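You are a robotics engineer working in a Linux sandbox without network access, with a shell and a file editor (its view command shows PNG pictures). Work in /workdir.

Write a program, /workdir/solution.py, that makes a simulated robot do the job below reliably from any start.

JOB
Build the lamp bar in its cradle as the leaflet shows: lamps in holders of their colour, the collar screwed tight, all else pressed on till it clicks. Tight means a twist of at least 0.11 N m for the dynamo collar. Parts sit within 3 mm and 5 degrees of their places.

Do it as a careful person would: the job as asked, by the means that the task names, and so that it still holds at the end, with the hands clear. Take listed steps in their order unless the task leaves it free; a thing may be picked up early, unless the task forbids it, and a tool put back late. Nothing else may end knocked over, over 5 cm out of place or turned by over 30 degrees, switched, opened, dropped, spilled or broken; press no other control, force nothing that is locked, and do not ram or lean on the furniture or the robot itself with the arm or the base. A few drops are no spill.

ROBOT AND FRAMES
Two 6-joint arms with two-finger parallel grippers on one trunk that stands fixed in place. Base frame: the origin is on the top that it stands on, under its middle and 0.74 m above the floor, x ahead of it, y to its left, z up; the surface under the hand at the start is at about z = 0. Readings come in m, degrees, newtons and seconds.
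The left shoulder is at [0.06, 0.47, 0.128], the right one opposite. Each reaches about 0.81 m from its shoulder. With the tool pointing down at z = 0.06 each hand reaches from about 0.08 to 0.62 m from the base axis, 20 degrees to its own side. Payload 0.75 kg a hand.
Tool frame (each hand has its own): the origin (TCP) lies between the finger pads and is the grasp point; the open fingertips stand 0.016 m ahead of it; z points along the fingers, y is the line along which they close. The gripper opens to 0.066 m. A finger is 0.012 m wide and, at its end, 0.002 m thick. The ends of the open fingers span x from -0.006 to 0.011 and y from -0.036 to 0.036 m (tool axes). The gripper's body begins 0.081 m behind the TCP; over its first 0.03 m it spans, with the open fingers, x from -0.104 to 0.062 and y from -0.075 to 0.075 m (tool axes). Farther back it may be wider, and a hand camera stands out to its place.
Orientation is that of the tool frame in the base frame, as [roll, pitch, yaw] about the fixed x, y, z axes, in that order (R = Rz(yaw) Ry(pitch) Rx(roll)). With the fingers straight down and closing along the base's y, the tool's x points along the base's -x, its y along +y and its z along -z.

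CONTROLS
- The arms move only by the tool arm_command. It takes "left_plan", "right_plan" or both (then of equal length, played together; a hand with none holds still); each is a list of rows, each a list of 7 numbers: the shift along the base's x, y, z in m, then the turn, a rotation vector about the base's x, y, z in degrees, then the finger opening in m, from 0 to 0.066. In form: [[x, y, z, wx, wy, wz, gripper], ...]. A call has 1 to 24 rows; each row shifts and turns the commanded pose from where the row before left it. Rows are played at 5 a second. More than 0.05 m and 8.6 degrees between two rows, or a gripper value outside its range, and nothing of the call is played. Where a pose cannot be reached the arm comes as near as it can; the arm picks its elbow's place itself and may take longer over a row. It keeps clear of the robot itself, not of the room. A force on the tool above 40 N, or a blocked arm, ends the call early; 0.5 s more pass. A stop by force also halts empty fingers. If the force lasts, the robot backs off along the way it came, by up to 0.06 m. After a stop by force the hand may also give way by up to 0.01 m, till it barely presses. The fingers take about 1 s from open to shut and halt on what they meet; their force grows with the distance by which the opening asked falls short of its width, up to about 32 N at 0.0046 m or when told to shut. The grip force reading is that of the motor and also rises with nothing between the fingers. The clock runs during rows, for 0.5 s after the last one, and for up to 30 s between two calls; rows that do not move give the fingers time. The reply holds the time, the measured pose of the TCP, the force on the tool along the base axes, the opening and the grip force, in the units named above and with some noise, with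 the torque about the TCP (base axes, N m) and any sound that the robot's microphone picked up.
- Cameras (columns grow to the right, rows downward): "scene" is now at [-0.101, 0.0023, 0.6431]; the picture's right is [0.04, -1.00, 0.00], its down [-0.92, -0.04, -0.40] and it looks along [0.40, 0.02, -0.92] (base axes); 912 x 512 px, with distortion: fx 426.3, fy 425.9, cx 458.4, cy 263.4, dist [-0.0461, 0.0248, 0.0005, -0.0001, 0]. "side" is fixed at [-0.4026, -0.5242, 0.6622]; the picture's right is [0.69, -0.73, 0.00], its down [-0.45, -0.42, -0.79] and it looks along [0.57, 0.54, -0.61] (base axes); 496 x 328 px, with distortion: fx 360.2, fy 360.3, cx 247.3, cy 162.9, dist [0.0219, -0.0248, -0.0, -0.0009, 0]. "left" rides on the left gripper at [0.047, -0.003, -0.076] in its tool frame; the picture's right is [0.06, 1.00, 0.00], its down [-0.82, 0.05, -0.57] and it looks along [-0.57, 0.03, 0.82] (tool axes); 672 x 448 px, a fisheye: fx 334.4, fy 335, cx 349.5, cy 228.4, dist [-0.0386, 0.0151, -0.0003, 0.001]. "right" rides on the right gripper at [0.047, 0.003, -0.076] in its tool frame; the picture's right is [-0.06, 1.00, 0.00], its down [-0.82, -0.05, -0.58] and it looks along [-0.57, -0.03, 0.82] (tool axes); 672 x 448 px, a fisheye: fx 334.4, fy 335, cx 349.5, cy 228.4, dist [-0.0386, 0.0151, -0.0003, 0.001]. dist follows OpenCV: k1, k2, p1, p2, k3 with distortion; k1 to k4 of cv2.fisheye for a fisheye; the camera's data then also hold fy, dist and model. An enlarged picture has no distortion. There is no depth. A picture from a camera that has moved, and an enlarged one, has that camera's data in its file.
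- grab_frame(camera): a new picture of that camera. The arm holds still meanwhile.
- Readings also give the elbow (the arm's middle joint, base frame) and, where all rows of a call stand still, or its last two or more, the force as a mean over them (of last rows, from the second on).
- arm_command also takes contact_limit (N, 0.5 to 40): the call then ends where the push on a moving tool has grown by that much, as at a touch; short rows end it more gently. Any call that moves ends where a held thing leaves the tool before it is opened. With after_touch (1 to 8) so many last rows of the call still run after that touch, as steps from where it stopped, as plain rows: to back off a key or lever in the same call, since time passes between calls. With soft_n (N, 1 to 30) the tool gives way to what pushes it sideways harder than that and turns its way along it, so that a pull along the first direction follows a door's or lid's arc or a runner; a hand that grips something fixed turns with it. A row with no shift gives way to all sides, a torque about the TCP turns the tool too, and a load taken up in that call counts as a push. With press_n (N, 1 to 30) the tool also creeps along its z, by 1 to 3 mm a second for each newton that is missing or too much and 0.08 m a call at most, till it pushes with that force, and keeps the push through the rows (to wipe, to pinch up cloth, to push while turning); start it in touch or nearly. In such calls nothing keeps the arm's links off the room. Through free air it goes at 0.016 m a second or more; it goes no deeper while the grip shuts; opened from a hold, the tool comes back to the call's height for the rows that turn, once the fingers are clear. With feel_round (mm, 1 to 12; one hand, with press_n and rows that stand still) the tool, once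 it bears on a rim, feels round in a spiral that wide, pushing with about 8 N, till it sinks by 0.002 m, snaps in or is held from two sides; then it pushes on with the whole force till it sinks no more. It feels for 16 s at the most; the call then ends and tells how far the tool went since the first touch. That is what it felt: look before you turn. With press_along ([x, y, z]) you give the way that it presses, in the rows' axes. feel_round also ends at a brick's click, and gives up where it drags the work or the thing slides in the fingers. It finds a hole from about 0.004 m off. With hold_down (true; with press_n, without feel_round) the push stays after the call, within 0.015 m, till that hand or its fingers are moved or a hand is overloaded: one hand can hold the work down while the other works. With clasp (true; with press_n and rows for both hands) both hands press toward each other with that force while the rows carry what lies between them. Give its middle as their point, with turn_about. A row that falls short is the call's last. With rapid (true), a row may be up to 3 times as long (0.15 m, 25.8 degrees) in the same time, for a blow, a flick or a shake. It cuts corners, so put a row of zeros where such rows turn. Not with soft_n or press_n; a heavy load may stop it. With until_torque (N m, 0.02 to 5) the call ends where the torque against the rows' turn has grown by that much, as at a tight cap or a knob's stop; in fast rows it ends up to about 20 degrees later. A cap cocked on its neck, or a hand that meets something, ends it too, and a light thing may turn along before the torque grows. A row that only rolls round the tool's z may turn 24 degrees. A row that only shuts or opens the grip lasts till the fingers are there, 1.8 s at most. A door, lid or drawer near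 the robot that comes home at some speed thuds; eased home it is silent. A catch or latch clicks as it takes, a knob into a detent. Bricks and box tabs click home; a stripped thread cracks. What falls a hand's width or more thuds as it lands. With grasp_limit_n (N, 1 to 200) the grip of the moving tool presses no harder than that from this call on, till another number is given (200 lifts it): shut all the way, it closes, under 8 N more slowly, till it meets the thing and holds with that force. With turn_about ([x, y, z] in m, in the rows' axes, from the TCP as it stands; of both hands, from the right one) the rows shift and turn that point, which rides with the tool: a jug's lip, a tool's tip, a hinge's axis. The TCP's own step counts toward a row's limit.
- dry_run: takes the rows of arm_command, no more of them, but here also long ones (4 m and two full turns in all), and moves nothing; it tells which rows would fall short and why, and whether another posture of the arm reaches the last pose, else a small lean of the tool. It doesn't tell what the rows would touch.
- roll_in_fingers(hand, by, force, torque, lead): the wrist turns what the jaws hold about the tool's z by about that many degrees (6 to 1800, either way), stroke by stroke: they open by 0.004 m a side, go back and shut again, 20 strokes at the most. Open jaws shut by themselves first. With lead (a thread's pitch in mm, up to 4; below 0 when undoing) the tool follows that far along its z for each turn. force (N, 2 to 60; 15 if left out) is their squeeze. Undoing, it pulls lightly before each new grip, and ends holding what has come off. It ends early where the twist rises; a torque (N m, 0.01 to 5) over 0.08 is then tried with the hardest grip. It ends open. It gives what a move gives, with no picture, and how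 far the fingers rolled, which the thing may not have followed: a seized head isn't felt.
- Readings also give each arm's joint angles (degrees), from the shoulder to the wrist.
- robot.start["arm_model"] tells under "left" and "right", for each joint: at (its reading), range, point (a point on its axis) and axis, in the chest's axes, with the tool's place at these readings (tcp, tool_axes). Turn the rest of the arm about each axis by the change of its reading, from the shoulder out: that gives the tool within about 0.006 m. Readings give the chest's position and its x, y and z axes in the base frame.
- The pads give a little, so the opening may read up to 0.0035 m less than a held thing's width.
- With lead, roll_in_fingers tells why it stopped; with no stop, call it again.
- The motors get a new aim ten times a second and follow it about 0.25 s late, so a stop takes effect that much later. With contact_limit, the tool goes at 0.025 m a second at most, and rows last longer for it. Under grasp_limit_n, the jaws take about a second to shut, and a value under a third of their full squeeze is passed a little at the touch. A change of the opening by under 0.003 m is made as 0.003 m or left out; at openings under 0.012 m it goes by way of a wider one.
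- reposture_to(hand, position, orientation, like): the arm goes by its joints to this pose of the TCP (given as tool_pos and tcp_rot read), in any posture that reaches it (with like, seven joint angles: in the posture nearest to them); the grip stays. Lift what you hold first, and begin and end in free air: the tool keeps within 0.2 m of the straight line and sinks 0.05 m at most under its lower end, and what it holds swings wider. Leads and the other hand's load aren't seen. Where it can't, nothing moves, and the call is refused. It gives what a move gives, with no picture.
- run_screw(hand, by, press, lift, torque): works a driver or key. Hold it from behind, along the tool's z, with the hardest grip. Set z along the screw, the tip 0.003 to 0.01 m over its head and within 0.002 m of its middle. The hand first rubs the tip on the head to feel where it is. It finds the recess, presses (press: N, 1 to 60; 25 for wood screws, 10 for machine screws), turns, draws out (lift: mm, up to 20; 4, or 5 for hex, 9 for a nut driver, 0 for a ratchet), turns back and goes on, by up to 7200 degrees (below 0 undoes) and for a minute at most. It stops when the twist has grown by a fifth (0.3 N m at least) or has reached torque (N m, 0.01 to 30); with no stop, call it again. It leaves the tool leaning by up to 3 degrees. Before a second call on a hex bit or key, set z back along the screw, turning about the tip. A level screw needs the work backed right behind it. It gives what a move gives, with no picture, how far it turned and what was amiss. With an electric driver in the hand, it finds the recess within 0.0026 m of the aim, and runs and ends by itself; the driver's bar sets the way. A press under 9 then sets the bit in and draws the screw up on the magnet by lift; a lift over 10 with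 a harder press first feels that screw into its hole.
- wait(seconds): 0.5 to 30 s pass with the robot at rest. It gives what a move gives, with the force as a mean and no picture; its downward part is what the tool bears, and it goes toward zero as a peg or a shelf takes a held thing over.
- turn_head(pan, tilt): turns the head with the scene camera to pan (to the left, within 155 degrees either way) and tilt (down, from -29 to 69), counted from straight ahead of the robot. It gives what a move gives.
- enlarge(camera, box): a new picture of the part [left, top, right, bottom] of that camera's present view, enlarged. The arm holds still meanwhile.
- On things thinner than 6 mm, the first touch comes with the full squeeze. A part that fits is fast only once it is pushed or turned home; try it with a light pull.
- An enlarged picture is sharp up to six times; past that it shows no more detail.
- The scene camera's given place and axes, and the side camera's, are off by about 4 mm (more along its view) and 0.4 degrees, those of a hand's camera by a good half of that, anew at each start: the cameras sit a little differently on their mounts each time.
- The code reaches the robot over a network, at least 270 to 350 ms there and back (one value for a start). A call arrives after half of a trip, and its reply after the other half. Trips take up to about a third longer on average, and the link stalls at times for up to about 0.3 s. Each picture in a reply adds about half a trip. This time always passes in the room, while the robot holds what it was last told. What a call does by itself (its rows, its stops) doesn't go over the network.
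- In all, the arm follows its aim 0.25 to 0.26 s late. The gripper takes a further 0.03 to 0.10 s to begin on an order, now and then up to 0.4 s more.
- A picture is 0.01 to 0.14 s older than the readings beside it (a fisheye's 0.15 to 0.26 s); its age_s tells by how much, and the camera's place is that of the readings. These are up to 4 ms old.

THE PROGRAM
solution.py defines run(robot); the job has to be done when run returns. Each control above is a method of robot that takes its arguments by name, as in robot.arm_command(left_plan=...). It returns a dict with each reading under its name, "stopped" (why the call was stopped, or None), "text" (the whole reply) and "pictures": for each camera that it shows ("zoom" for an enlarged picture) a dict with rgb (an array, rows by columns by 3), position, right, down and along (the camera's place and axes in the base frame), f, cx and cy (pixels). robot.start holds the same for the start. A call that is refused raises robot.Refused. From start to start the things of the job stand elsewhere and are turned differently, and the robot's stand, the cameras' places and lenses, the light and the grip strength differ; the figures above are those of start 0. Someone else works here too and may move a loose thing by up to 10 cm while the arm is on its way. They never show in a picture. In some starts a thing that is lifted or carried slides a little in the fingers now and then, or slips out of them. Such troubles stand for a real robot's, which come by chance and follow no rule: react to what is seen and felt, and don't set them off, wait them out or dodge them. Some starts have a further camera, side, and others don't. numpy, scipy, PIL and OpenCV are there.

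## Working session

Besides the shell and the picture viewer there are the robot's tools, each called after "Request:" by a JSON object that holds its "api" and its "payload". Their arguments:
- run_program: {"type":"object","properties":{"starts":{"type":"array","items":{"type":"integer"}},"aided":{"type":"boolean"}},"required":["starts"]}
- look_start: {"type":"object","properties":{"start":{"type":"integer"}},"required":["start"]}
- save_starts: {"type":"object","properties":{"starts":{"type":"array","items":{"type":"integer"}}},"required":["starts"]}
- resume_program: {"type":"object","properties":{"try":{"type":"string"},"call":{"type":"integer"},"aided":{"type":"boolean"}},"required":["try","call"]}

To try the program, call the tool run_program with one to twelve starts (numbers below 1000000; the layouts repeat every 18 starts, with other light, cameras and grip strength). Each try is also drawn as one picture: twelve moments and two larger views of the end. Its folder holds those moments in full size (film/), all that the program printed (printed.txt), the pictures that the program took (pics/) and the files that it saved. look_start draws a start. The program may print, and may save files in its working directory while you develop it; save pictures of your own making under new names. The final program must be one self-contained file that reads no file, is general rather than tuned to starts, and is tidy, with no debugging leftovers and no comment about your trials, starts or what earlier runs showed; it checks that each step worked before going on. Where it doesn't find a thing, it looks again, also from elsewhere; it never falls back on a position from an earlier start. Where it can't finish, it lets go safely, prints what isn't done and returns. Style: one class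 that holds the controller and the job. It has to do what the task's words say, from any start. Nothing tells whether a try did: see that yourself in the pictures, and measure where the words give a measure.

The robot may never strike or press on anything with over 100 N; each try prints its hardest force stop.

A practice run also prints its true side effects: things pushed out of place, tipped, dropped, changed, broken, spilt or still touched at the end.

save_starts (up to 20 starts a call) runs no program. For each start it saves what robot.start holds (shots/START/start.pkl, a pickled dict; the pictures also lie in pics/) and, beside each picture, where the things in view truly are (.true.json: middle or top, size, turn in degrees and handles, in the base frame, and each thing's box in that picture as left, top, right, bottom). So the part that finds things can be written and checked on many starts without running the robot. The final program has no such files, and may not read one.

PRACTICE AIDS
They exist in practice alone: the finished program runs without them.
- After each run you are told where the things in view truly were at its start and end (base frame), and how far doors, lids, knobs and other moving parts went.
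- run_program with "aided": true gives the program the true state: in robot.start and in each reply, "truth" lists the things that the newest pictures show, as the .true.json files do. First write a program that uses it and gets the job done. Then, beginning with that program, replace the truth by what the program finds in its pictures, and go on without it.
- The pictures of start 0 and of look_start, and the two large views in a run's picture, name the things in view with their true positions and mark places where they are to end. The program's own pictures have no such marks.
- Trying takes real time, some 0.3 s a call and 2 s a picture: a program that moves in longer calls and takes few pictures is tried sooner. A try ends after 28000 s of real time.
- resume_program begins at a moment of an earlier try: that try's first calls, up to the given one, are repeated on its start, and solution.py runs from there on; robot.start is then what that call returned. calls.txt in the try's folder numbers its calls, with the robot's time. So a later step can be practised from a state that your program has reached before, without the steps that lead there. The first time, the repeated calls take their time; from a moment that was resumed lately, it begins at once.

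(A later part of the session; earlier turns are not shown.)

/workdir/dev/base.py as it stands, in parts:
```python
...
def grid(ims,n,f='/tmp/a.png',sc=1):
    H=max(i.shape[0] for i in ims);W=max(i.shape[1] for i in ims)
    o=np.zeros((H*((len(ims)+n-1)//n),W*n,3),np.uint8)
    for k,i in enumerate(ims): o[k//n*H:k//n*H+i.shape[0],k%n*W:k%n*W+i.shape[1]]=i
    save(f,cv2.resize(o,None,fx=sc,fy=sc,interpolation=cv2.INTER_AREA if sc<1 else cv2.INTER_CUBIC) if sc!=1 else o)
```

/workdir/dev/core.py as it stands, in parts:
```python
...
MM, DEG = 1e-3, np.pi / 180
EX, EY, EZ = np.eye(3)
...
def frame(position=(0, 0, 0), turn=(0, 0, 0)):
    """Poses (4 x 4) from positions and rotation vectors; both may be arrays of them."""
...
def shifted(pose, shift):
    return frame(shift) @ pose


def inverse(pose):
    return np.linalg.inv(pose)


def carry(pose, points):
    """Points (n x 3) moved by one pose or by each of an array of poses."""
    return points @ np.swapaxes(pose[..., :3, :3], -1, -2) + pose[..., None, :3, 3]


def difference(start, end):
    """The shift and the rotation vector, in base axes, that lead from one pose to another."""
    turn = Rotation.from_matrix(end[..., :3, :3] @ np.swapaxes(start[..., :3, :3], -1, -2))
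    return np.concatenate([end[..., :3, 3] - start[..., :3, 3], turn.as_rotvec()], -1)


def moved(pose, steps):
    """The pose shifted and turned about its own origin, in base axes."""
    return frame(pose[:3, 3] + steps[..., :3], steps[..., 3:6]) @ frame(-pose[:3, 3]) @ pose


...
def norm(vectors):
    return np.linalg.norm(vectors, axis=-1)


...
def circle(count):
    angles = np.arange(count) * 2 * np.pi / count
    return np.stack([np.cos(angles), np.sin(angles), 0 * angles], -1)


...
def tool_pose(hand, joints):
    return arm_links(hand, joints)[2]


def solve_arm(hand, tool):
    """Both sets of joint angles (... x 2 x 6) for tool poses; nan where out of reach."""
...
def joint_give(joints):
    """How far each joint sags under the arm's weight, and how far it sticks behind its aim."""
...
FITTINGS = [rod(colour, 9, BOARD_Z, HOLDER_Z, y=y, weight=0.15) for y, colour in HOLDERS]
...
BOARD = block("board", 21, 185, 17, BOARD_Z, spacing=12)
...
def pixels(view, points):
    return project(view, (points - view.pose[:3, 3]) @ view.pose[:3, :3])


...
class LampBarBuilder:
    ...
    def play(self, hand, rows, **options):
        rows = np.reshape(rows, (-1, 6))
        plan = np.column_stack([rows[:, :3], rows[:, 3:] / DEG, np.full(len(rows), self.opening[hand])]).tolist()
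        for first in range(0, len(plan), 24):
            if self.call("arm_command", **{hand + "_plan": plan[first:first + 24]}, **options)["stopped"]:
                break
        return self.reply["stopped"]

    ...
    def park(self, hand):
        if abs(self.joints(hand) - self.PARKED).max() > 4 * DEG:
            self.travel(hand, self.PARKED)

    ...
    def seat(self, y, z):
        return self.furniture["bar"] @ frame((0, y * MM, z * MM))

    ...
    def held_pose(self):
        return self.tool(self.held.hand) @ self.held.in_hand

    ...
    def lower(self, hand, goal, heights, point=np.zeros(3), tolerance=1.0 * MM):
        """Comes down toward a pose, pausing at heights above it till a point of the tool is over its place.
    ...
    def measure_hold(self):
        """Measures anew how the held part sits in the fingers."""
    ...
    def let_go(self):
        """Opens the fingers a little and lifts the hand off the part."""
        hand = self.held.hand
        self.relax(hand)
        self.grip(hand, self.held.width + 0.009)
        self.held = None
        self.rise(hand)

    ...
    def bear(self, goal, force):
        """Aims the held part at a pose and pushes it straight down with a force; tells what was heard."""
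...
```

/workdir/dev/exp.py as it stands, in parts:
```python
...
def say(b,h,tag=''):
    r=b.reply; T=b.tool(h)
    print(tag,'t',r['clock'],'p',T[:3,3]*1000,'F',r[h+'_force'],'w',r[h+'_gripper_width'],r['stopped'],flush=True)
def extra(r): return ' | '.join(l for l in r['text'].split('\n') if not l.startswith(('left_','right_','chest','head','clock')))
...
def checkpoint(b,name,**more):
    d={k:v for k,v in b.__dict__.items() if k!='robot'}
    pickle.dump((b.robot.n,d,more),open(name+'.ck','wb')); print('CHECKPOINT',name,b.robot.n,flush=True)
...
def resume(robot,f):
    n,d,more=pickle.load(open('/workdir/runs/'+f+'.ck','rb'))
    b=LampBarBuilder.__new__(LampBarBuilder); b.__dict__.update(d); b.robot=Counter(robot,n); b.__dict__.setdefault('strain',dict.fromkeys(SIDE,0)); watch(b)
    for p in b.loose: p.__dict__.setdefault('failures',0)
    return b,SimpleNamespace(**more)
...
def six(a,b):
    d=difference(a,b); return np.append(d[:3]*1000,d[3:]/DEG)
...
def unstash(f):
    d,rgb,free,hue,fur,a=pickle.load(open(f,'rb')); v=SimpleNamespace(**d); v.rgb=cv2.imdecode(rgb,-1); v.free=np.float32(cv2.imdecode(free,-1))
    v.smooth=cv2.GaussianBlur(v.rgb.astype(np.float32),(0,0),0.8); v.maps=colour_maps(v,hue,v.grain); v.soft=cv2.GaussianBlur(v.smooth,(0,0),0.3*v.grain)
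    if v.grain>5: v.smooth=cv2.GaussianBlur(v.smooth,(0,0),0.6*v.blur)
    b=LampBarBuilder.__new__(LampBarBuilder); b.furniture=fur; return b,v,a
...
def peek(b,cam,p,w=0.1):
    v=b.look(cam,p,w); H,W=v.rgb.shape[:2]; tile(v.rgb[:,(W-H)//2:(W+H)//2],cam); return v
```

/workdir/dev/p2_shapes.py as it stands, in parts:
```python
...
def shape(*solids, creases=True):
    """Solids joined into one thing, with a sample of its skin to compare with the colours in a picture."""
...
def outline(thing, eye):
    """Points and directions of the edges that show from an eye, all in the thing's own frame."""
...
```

```bash
cd /workdir/dev; python - <<'E'
from exp import *
from base import grid
ims=[]
for f in ['028_start0/v/3_seat','027_start0/v/7_seat']:
    b,v,a=unstash('/workdir/runs/'+f+'.pkl'); pose,seat=a[:2]
    th=shape(BOARD,*FITTINGS); k=4; u=pixels(v,seat[:3,3]); u=np.clip(u,(110,75),(672-110,448-75))
    im=cv2.resize(v.rgb,None,fx=k,fy=k,interpolation=cv2.INTER_CUBIC)
    P,_,_=outline(th,(inverse(pose)@v.pose)[:3,3])
    for p in pixels(v,carry(pose,P)): cv2.circle(im,tuple(int(x) for x in np.clip((p+.5)*k,-9,4000)),2,(255,0,255),-1)
    ims.append(cv2.getRectSubPix(im,(880,600),tuple(map(float,u*k))))
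grid(ims,2)
E
```

```text
(no output)
```

View /tmp/a.png

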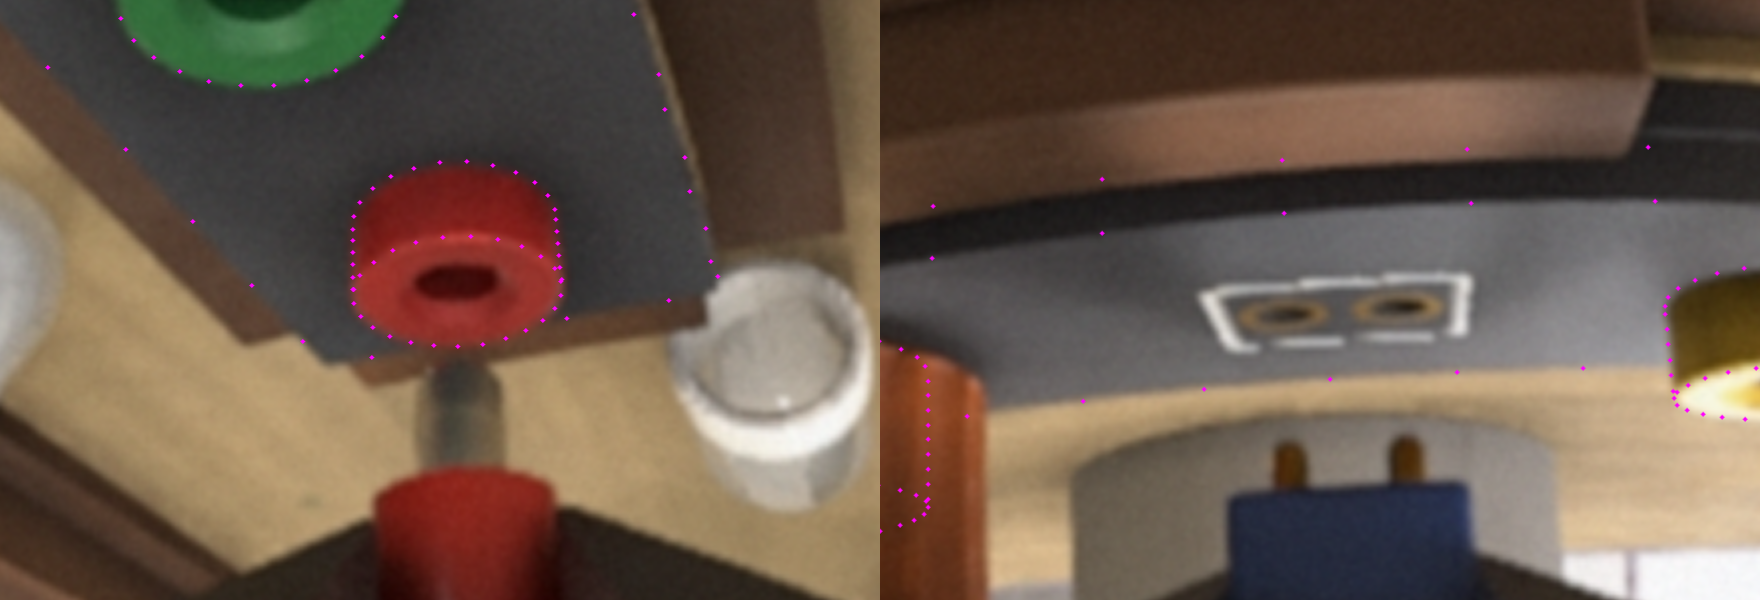

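```bash
cd /workdir/dev; cat > logs.py <<'E'
from core import *
import pickle,glob
np.set_printoptions(precision=2, suppress=True, linewidth=170)
def load(f):
    L=[]; h=open(f,'rb')
    while True:
        try: L.append(pickle.load(h))
        except Exception: return L
def jac(hand,q):
    T=tool_pose(hand,q); return np.array([difference(T,tool_pose(hand,q+1e-5*e))/1e-5 for e in np.eye(6)])
def q_(r,h): return np.delete(r[h+'_joint angles'],2)*DEG
def fineq(r,h):
    T=frame(r[h+'_tool_pos'],Rotation.from_euler('xyz',r[h+'_tcp_rot'],degrees=True).as_rotvec()); return q_(r,h)
def tau(r,h): return jac(h,q_(r,h))@np.append(r.get(h+'_mean force',r[h+'_force']),r[h+'_wrist_torque'])
E
cat > t13.py <<'E'
from logs import *
import sys
D=[]
for f in sum([glob.glob(f'/workdir/runs/{p}*/log.pkl') for p in sys.argv[1:]],[]):
    L=load(f); prev=None; pa=None
    for n,k,a,r,ex,note in L:
        if 'left_tool_pos' not in r: continue
        if k=='arm_command' and prev is not None:
            h='left' if 'left_plan' in a else 'right'; rows=np.array(a[h+'_plan'])
            if abs(rows[:,:6]).sum()>0 and not r['stopped']:
                aim1=note[0][h]; T1=tool_pose(h,aim1); T0=T1
                for row in rows[::-1]: T0=moved(T0,-np.append(row[:3],row[3:6]*DEG))
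                o=solve_arm(h,T0); o=aim1+(o-aim1+np.pi)%(2*np.pi)-np.pi; aim0=o[np.argmin(norm(o-aim1))]
                q0,q1=q_(prev,h),q_(r,h)
                if len(rows)<24 and abs(q1-q0).max()<12*DEG and abs(q1[4])>15*DEG:
                    D.append((aim1-aim0,q1-q0,tau(prev,h),tau(r,h),q0,q1,note[1][h]*np.ones(6)))
        prev=r
da,dq,t0,t1,q0,q1,st=map(np.array,zip(*D)); print(len(D))
ds=np.array([joint_give(b)[0]-joint_give(a)[0] for a,b in zip(q0,q1)])
for j in range(6):
    y=(da-dq+ds)[:,j]/DEG; x=(t1-t0)[:,j]; k=x@y/(x@x); mv=abs(dq[:,j])>0.5*DEG; fr=(abs(st).max(1)==0)
    s=-np.sign(dq[:,j])*t1[:,j]
    print(j,'K',round(1/k/DEG),'y rms',y.std().round(3),'resid',(y-k*x).std().round(3),'| moving tau',s[mv&fr].mean().round(2),s[mv&fr].std().round(2),'lead',abs(k*s[mv&fr].mean()).round(2),(mv&fr).sum())
E
python t13.py 025 026 027 028
```

```text
72
0 K -321 y rms 0.332 resid 0.312 | moving tau -0.01 0.31 lead 0.0 7
1 K -209 y rms 1.052 resid 0.602 | moving tau 0.76 0.74 lead 0.21 35
2 K -251 y rms 0.652 resid 0.321 | moving tau 1.06 0.54 lead 0.24 32
3 K -80 y rms 0.59 resid 0.484 | moving tau -0.12 0.22 lead 0.08 27
4 K -201 y rms 0.657 resid 0.563 | moving tau -0.19 0.64 lead 0.06 37
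5 K -32 y rms 0.54 resid 0.525 | moving tau 0.04 0.03 lead 0.07 30
```

```bash
cd /workdir/dev; cat >> t13.py <<'E'
def cart(e,q): return np.array([x@jac('right',b)[:,:3] for x,b in zip(e,q)])
def rad(e,q):
    c=cart(e,q); u=np.stack([np.cos(q[:,0]),np.sin(q[:,0])],1); return np.stack([dot(c[:,:2],u),c[:,1]*u[:,0]-c[:,0]*u[:,1],c[:,2]],1)*1000
y=da-dq+ds
print('no friction model',rad(y,q1).std(0))
for K in ([80,265,227,52,87,30],[1e9,265,227,1e9,1e9,1e9],[80,265,227,1e9,1e9,1e9],[80,200,200,52,87,30],[80,150,150,52,87,30],[80,120,200,52,87,30]):
    print(K,rad(y+(t1-t0)/K,q1).std(0))
f=lambda p: rad(y+(t1-t0)*p/100,q1).ravel()
p=least_squares(f,np.ones(6),loss='soft_l1').x; print(100/p,f(p).reshape(-1,3).std(0),np.median(abs(f(p).reshape(-1,3)),0))
for j in (0,1,2):
    o=np.argsort(dq[:,j]); fr=abs(st).max(1)==0
    print(j,[(round(dq[i,j]/DEG,1),round(t0[i,j],1),round(t1[i,j],1)) for i in o if fr[i]].__repr__().replace('np.float64',''))
E
python t13.py 025 026 027 028 | tail -12
```

```text
5 K -32 y rms 0.54 resid 0.525 | moving tau 0.04 0.03 lead 0.07 30
no friction model [ 4.68  2.26 14.3 ]
[80, 265, 227, 52, 87, 30] [3.28 3.68 5.13]
[1000000000.0, 265, 227, 1000000000.0, 1000000000.0, 1000000000.0] [1.91 2.26 5.49]
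[80, 265, 227, 1000000000.0, 1000000000.0, 1000000000.0] [2.06 3.7  5.49]
[80, 200, 200, 52, 87, 30] [3.52 3.68 5.7 ]
[80, 150, 150, 52, 87, 30] [4.41 3.68 9.07]
[80, 120, 200, 52, 87, 30] [ 3.77  3.68 10.28]
[ 363.69  181.56  356.46   70.05 2098.11  100.  ] [2.11 1.98 4.47] [1.24 1.04 1.74]
0 [((-2.1), (0.0), (0.3)), ((-0.9), (0.0), (-0.6)), ((-0.6), (-0.2), (-0.3)), ((-0.4), (0.0), (0.4)), ((-0.4), (0.9), (-0.1)), ((-0.4), (-0.3), (0.9)), ((-0.3), (-0.1), (0.2)), ((-0.3), (-0.6), (0.1)), ((-0.2), (0.4), (0.8)), ((-0.2), (0.1), (0.0)), ((-0.2), (0.0), (-0.1)), ((-0.1), (-0.0), (0.0)), ((-0.1), (0.6), (0.6)), ((-0.1), (0.1), (-0.6)), ((-0.1), (1.0), (-0.8)), ((-0.1), (0.2), (-0.1)), ((-0.1), (1.2), (1.0)), ((-0.1), (-0.1), (0.2)), ((-0.1), (0.3), (0.0)), ((0.0), (0.7), (0.1)), ((0.0), (-0.2), (-0.1)), ((0.0), (-0.6), (-0.2)), ((0.0), (-0.1), (-0.2)), ((0.0), (0.1), (0.2)), ((0.0), (-0.0), (0.3)), ((0.0), (-0.5), (-0.3)), ((0.0), (0.2), (-0.3)), ((0.0), (-0.2), (0.4)), ((0.0), (-0.8), (1.3)), ((0.0), (-0.3), (0.5)), ((0.0), (0.0), (0.1)), ((0.0), (0.6), (-0.3)), ((0.1), (0.0), (-0.0)), ((0.1), (-0.3), (-0.6)), ((0.1), (-0.1), (0.3)), ((0.1), (0.0), (0.3)), ((0.1), (-0.3), (-0.2)), ((0.1), (-0.3), (0.3)), ((0.1), (0.3), (-0.3)), ((0.1), (-0.0), (0.1)), ((0.1), (0.8), (0.0)), ((0.2), (-0.3), (-0.5)), ((0.2), (-0.3), (-0.2)), ((0.3), (-0.1), (0.0)), ((0.5), (0.4), (0.0)), ((0.7), (0.3), (0.0)), ((2.0), (0.0), (-0.3)), ((2.2), (-0.8), (-0.3))]
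1 [((-6.2), (-0.1), (0.5)), ((-5.7), (0.2), (0.6)), ((-4.2), (0.2), (2.2)), ((-3.6), (0.5), (0.9)), ((-3.3), (0.4), (1.0)), ((-2.3), (0.1), (2.3)), ((-2.1), (-0.6), (0.2)), ((-1.7), (1.1), (-0.3)), ((-1.7), (-0.1), (0.9)), ((-1.0), (-0.3), (1.7)), ((-0.6), (-0.3), (-0.7)), ((-0.6), (-0.5), (-0.2)), ((-0.5), (-1.5), (0.4)), ((-0.3), (0.4), (0.8)), ((0.0), (-2.6), (-0.5)), ((0.0), (-1.9), (0.2)), ((0.0), (-0.6), (0.1)), ((0.0), (-1.3), (0.2)), ((0.0), (-0.7), (0.0)), ((0.0), (-0.9), (0.4)), ((0.0), (-0.9), (0.7)), ((0.1), (-0.6), (0.2)), ((0.1), (0.0), (-0.4)), ((0.2), (-0.4), (-1.7)), ((0.3), (-0.2), (-2.1)), ((0.4), (0.8), (-1.3)), ((0.8), (0.2), (-0.9)), ((1.0), (-0.6), (0.2)), ((1.1), (-0.4), (0.3)), ((1.3), (-2.1), (-2.6)), ((1.3), (-0.5), (-0.7)), ((1.6), (-1.4), (-1.9)), ((1.6), (0.2), (0.1)), ((1.6), (-1.1), (-1.4)), ((1.7), (-1.1), (-1.3)), ((1.7), (0.3), (-0.7)), ((1.8), (-1.0), (-1.1)), ((1.8), (-0.0), (-0.5)), ((1.9), (-0.5), (-0.6)), ((1.9), (-0.6), (0.0)), ((2.1), (0.1), (-0.6)), ((2.4), (-0.9), (-0.9)), ((2.6), (-0.8), (-0.6)), ((3.1), (-0.5), (-0.5)), ((3.3), (-0.3), (-0.4)), ((3.3), (-0.3), (-0.8)), ((4.5), (-0.9), (-0.9)), ((4.6), (0.2), (-0.9))]
2 [((-5.3), (-1.5), (0.9)), ((-4.8), (-0.5), (0.5)), ((-4.1), (-0.2), (0.8)), ((-3.0), (0.8), (0.5)), ((-2.9), (0.4), (1.4)), ((-1.7), (0.3), (0.4)), ((-1.4), (1.1), (1.3)), ((-1.0), (-0.1), (1.4)), ((-1.0), (1.0), (0.3)), ((-0.6), (-1.1), (1.4)), ((-0.3), (-1.2), (0.8)), ((-0.2), (-0.7), (1.1)), ((-0.1), (-1.0), (0.2)), ((-0.1), (-0.7), (0.9)), ((-0.1), (-1.6), (0.4)), ((0.0), (-0.6), (0.1)), ((0.0), (-0.9), (-0.1)), ((0.0), (-1.1), (0.7)), ((0.0), (0.6), (0.8)), ((0.0), (-0.7), (0.0)), ((0.0), (-1.2), (0.2)), ((0.0), (-0.7), (0.6)), ((0.4), (-1.6), (-1.0)), ((0.4), (-0.9), (-1.1)), ((0.4), (-1.1), (-0.6)), ((0.5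), (-0.8), (-0.9)), ((0.6), (0.8), (-0.7)), ((0.6), (-1.9), (-1.6)), ((0.8), (-1.0), (-0.9)), ((0.8), (-0.6), (-0.3)), ((0.9), (-1.0), (-0.9)), ((0.9), (-0.9), (-0.7)), ((1.0), (1.3), (-1.6)), ((1.1), (-1.6), (-1.2)), ((1.1), (1.4), (-0.3)), ((1.4), (1.1), (-1.2)), ((1.5), (-2.0), (-0.6)), ((1.8), (-1.7), (-0.7)), ((2.0), (-2.1), (-2.4)), ((2.1), (-0.9), (-1.1)), ((2.9), (-0.8), (-0.8)), ((3.1), (-1.2), (-0.7)), ((3.6), (-1.0), (-1.1)), ((4.0), (2.3), (-2.1)), ((4.4), (-1.0), (-1.6)), ((4.7), (-1.0), (-1.0)), ((5.9), (-0.6), (-1.9)), ((7.2), (-0.6), (-1.7))]
```

```bash
cd /workdir; cat > solution.py <<'E'
import sys; sys.path.insert(0,'/workdir/dev')
from exp import *
def run(robot):
    if robot.start['clock']<450:
        b,m=resume(robot,'028_start0/red0'); place=m.place; h=b.held.hand
        b.lower(h,place@inverse(b.held.in_hand),[0.013],b.held.in_hand[:3,3])
        b.bear(shifted(place,8*MM*EZ),2)
        b.play(h,np.zeros((2,6)),press_n=16,press_along=[0,0,-1],feel_round=5); print(extra(b.reply)); say(b,h); print(six(place,b.held_pose()))
        peek(b,h,b.held_pose()[:3,3],0.06); b.measure_hold()
    else:
        b,m=resume(robot,'028_start0/pro1'); place=m.place; h=b.held.hand
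        for F in (2,2,2,2,2,5,9,14,19,25):
            z=b.held_pose()[2,3]-place[2,3]
            if 'snap' in b.bear(shifted(place,max(z-4*MM,0)*EZ),F): break
        peek(b,h,b.held_pose()[:3,3],0.06); b.let_go(); peek(b,h,place[:3,3]+0.016*EZ,0.06)
        b.fitted.append(SimpleNamespace(kind='propeller',pose=b.seat(0,70))); b.park(h); peek(b,'scene',place[:3,3],0.08)
        checkpoint(b,'a')
E
```

```text
(no output)
```

Request:
{"api": "resume_program", "payload": {"try": "028_start0", "call": 146}}

```text
start 0: the program ran to its end; ended at 418 s after 7 calls; force stops 0; side effects: nl lamp0 is still touched; picture: runs/029_start0/film.png
truly, at the start (base frame, m): dynamo middle [0.286, -0.333, 0.012], turned -116.0 degrees; dynamo collar middle [0.322, -0.232, 0.021], turned 105.0 degrees; blinker block middle [0.218, -0.125, 0.012], turned 50.0 degrees; red lamp middle [0.377, -0.019, 0.007], turned -158.0 degrees; green lamp middle [0.383, 0.028, 0.007], turned -51.0 degrees; yellow lamp middle [0.305, 0.321, 0.013], turned 18.0 degrees; yellow lamp middle [0.379, 0.221, 0.007], turned 155.0 degrees; green lamp middle [0.319, 0.383, 0.007], turned -101.0 degrees; red lamp middle [0.239, 0.114, 0.007], turned -145.0 degrees; lamp lens middle [0.378, 0.094, 0.012], turned -107.0 degrees; lamp lens middle [0.144, 0.267, 0.012], turned 90.0 degrees; lamp lens middle [0.239, 0.441, 0.012], turned -38.0 degrees; lamp lens middle [0.256, 0.374, 0.012], turned -89.0 degrees; lamp lens middle [0.368, 0.437, 0.012], turned -124.0 degrees; lamp lens middle [0.23, 0.203, 0.012], turned 125.0 degrees; propeller middle [0.047, -0.3, 0.008], turned -71.0 degrees
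truly, at the end (base frame, m): dynamo middle [0.17, 0.037, 0.06], turned -90.0 degrees; dynamo collar middle [0.17, 0.037, 0.045], turned 138.0 degrees; blinker block middle [0.17, -0.013, 0.031], turned -90.0 degrees; red lamp middle [0.17, 0.202, 0.038], turned -119.0 degrees; green lamp middle [0.383, 0.028, 0.007], turned -51.0 degrees; yellow lamp middle [0.305, 0.321, 0.013], turned 18.0 degrees; yellow lamp middle [0.379, 0.221, 0.007], turned 155.0 degrees; green lamp middle [0.319, 0.383, 0.007], turned -101.0 degrees; red lamp middle [0.239, 0.114, 0.007], turned -145.0 degrees; lamp lens middle [0.378, 0.094, 0.012], turned -107.0 degrees; lamp lens middle [0.144, 0.267, 0.012], turned 90.0 degrees; lamp lens middle [0.239, 0.441, 0.012], turned -38.0 degrees; lamp lens middle [0.256, 0.374, 0.012], turned -89.0 degrees; lamp lens middle [0.368, 0.437, 0.012], turned -124.0 degrees; lamp lens middle [0.23, 0.203, 0.012], turned 125.0 degrees; propeller middle [0.047, -0.3, 0.008], turned -71.0 degrees
  405 lower 13.0 [-2.7  0.1  2.5] [ 1.1  9.  -3. ]
  406 lower 13.0 [-0.6  0.5  0.6] [ 1.3  8.9 -1.5]
  408 bear 2 38.204 [-2.1  0.6  1.5  0.3  0.2  0.2] [-0.8 -6.7  2.1] 12.9 
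right joints allow a turn about the tool's z of: [150.0, -200.0] | the right tool went since the first touch: [0.0003, 0.0013, -0.004] | stopped in row 2 (right hand): it sank and bears again, or is held from two sides; the commanded pose is now the measured one
 t 415.8 p [174.77 193.13  50.89] F [0.4, -1.6, 2.1] w 0.0129 stopped in row 2 (right hand): it sank and bears again, or is held from two sides; the commanded pose is now the measured one
[ 1.88  6.06  2.4   1.91 -0.41  0.11]
  #1 hold right red lamp [ 0.1  0.2 -0.2 -2.1  0.6  0. ] 1.02 0.97
  #2 hold scene red lamp [ 0.1  0.2 -0.2 -2.1  0.6  0. ] 1.02 0.97
```

Request:
{"api": "resume_program", "payload": {"try": "028_start0", "call": 206}}

```text
start 0: the program ran to its end; ended at 520 s after 16 calls; force stops 0; side effects: none; picture: runs/030_start0/film.png
truly, at the start (base frame, m): dynamo middle [0.286, -0.333, 0.012], turned -116.0 degrees; dynamo collar middle [0.322, -0.232, 0.021], turned 105.0 degrees; blinker block middle [0.218, -0.125, 0.012], turned 50.0 degrees; red lamp middle [0.377, -0.019, 0.007], turned -158.0 degrees; green lamp middle [0.383, 0.028, 0.007], turned -51.0 degrees; yellow lamp middle [0.305, 0.321, 0.013], turned 18.0 degrees; yellow lamp middle [0.379, 0.221, 0.007], turned 155.0 degrees; green lamp middle [0.319, 0.383, 0.007], turned -101.0 degrees; red lamp middle [0.239, 0.114, 0.007], turned -145.0 degrees; lamp lens middle [0.378, 0.094, 0.012], turned -107.0 degrees; lamp lens middle [0.144, 0.267, 0.012], turned 90.0 degrees; lamp lens middle [0.239, 0.441, 0.012], turned -38.0 degrees; lamp lens middle [0.256, 0.374, 0.012], turned -89.0 degrees; lamp lens middle [0.368, 0.437, 0.012], turned -124.0 degrees; lamp lens middle [0.23,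 0.203, 0.012], turned 125.0 degrees; propeller middle [0.047, -0.3, 0.008], turned -71.0 degrees
truly, at the end (base frame, m): dynamo middle [0.17, 0.036, 0.06], turned -90.0 degrees; dynamo collar middle [0.17, 0.036, 0.045], turned 138.0 degrees; blinker block middle [0.17, -0.014, 0.031], turned -90.0 degrees; red lamp middle [0.144, 0.244, 0.007], turned -84.0 degrees; green lamp middle [0.383, 0.028, 0.007], turned -51.0 degrees; yellow lamp middle [0.305, 0.321, 0.013], turned 18.0 degrees; yellow lamp middle [0.379, 0.221, 0.007], turned 155.0 degrees; green lamp middle [0.319, 0.383, 0.007], turned -101.0 degrees; red lamp middle [0.239, 0.114, 0.007], turned -145.0 degrees; lamp lens middle [0.378, 0.094, 0.012], turned -107.0 degrees; lamp lens middle [0.121, 0.267, 0.013], turned -177.0 degrees; lamp lens middle [0.239, 0.441, 0.012], turned -38.0 degrees; lamp lens middle [0.169, 0.201, 0.039], turned 91.0 degrees; lamp lens middle [0.368, 0.437, 0.012], turned -124.0 degrees; lamp lens middle [0.23, 0.203, 0.012], turned 125.0 degrees; propeller middle [0.155, 0.037, 0.078], turned -89.0 degrees
  501 bear 2 75.474 [-1.1 -0.3 -2.7 -0.1  0.   0.1] [0.4 6.3 1. ] 16.3 
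  503 bear 2 70.176 [-0.1 -0.1 -1.3  0.1  0.1  0.1] [-0.7 -4.1  0. ] 16.3 
  504 bear 2 68.313 [ 0.5 -0.3 -0.1 -0.1 -0.  -0.1] [-0.2  1.9  2.3] 16.3 
  505 bear 2 67.789 [ 0.2  0.1 -0.6 -0.  -0.1 -0. ] [1.4 2.1 4.6] 16.3 
  506 bear 2 67.872 [-0.2 -0.3 -0.6 -0.2  0.  -0. ] [ 0.4  0.1 -0.5] 16.3 
  507 bear 5 67.965 [-0.5 -0.3 -0.5 -0.1  0.2 -0. ] [2.4 6.9 1.5] 16.3 
  508 bear 9 67.859 [-0.4 -0.4 -0.6  0.   0.  -0. ] [1.4 3.2 3. ] 16.3 
  509 bear 14 67.806 [-0.4 -0.3 -0.6 -0.  -0.1  0.1] [-1.3 -3.1  7.2] 16.3 
  510 bear 19 67.415 [ 0.2  1.1 -1.   0.3 -0.1  0.1] [ 1.2  4.2 16.2] 16.3  snap
CHECKPOINT a 222
```

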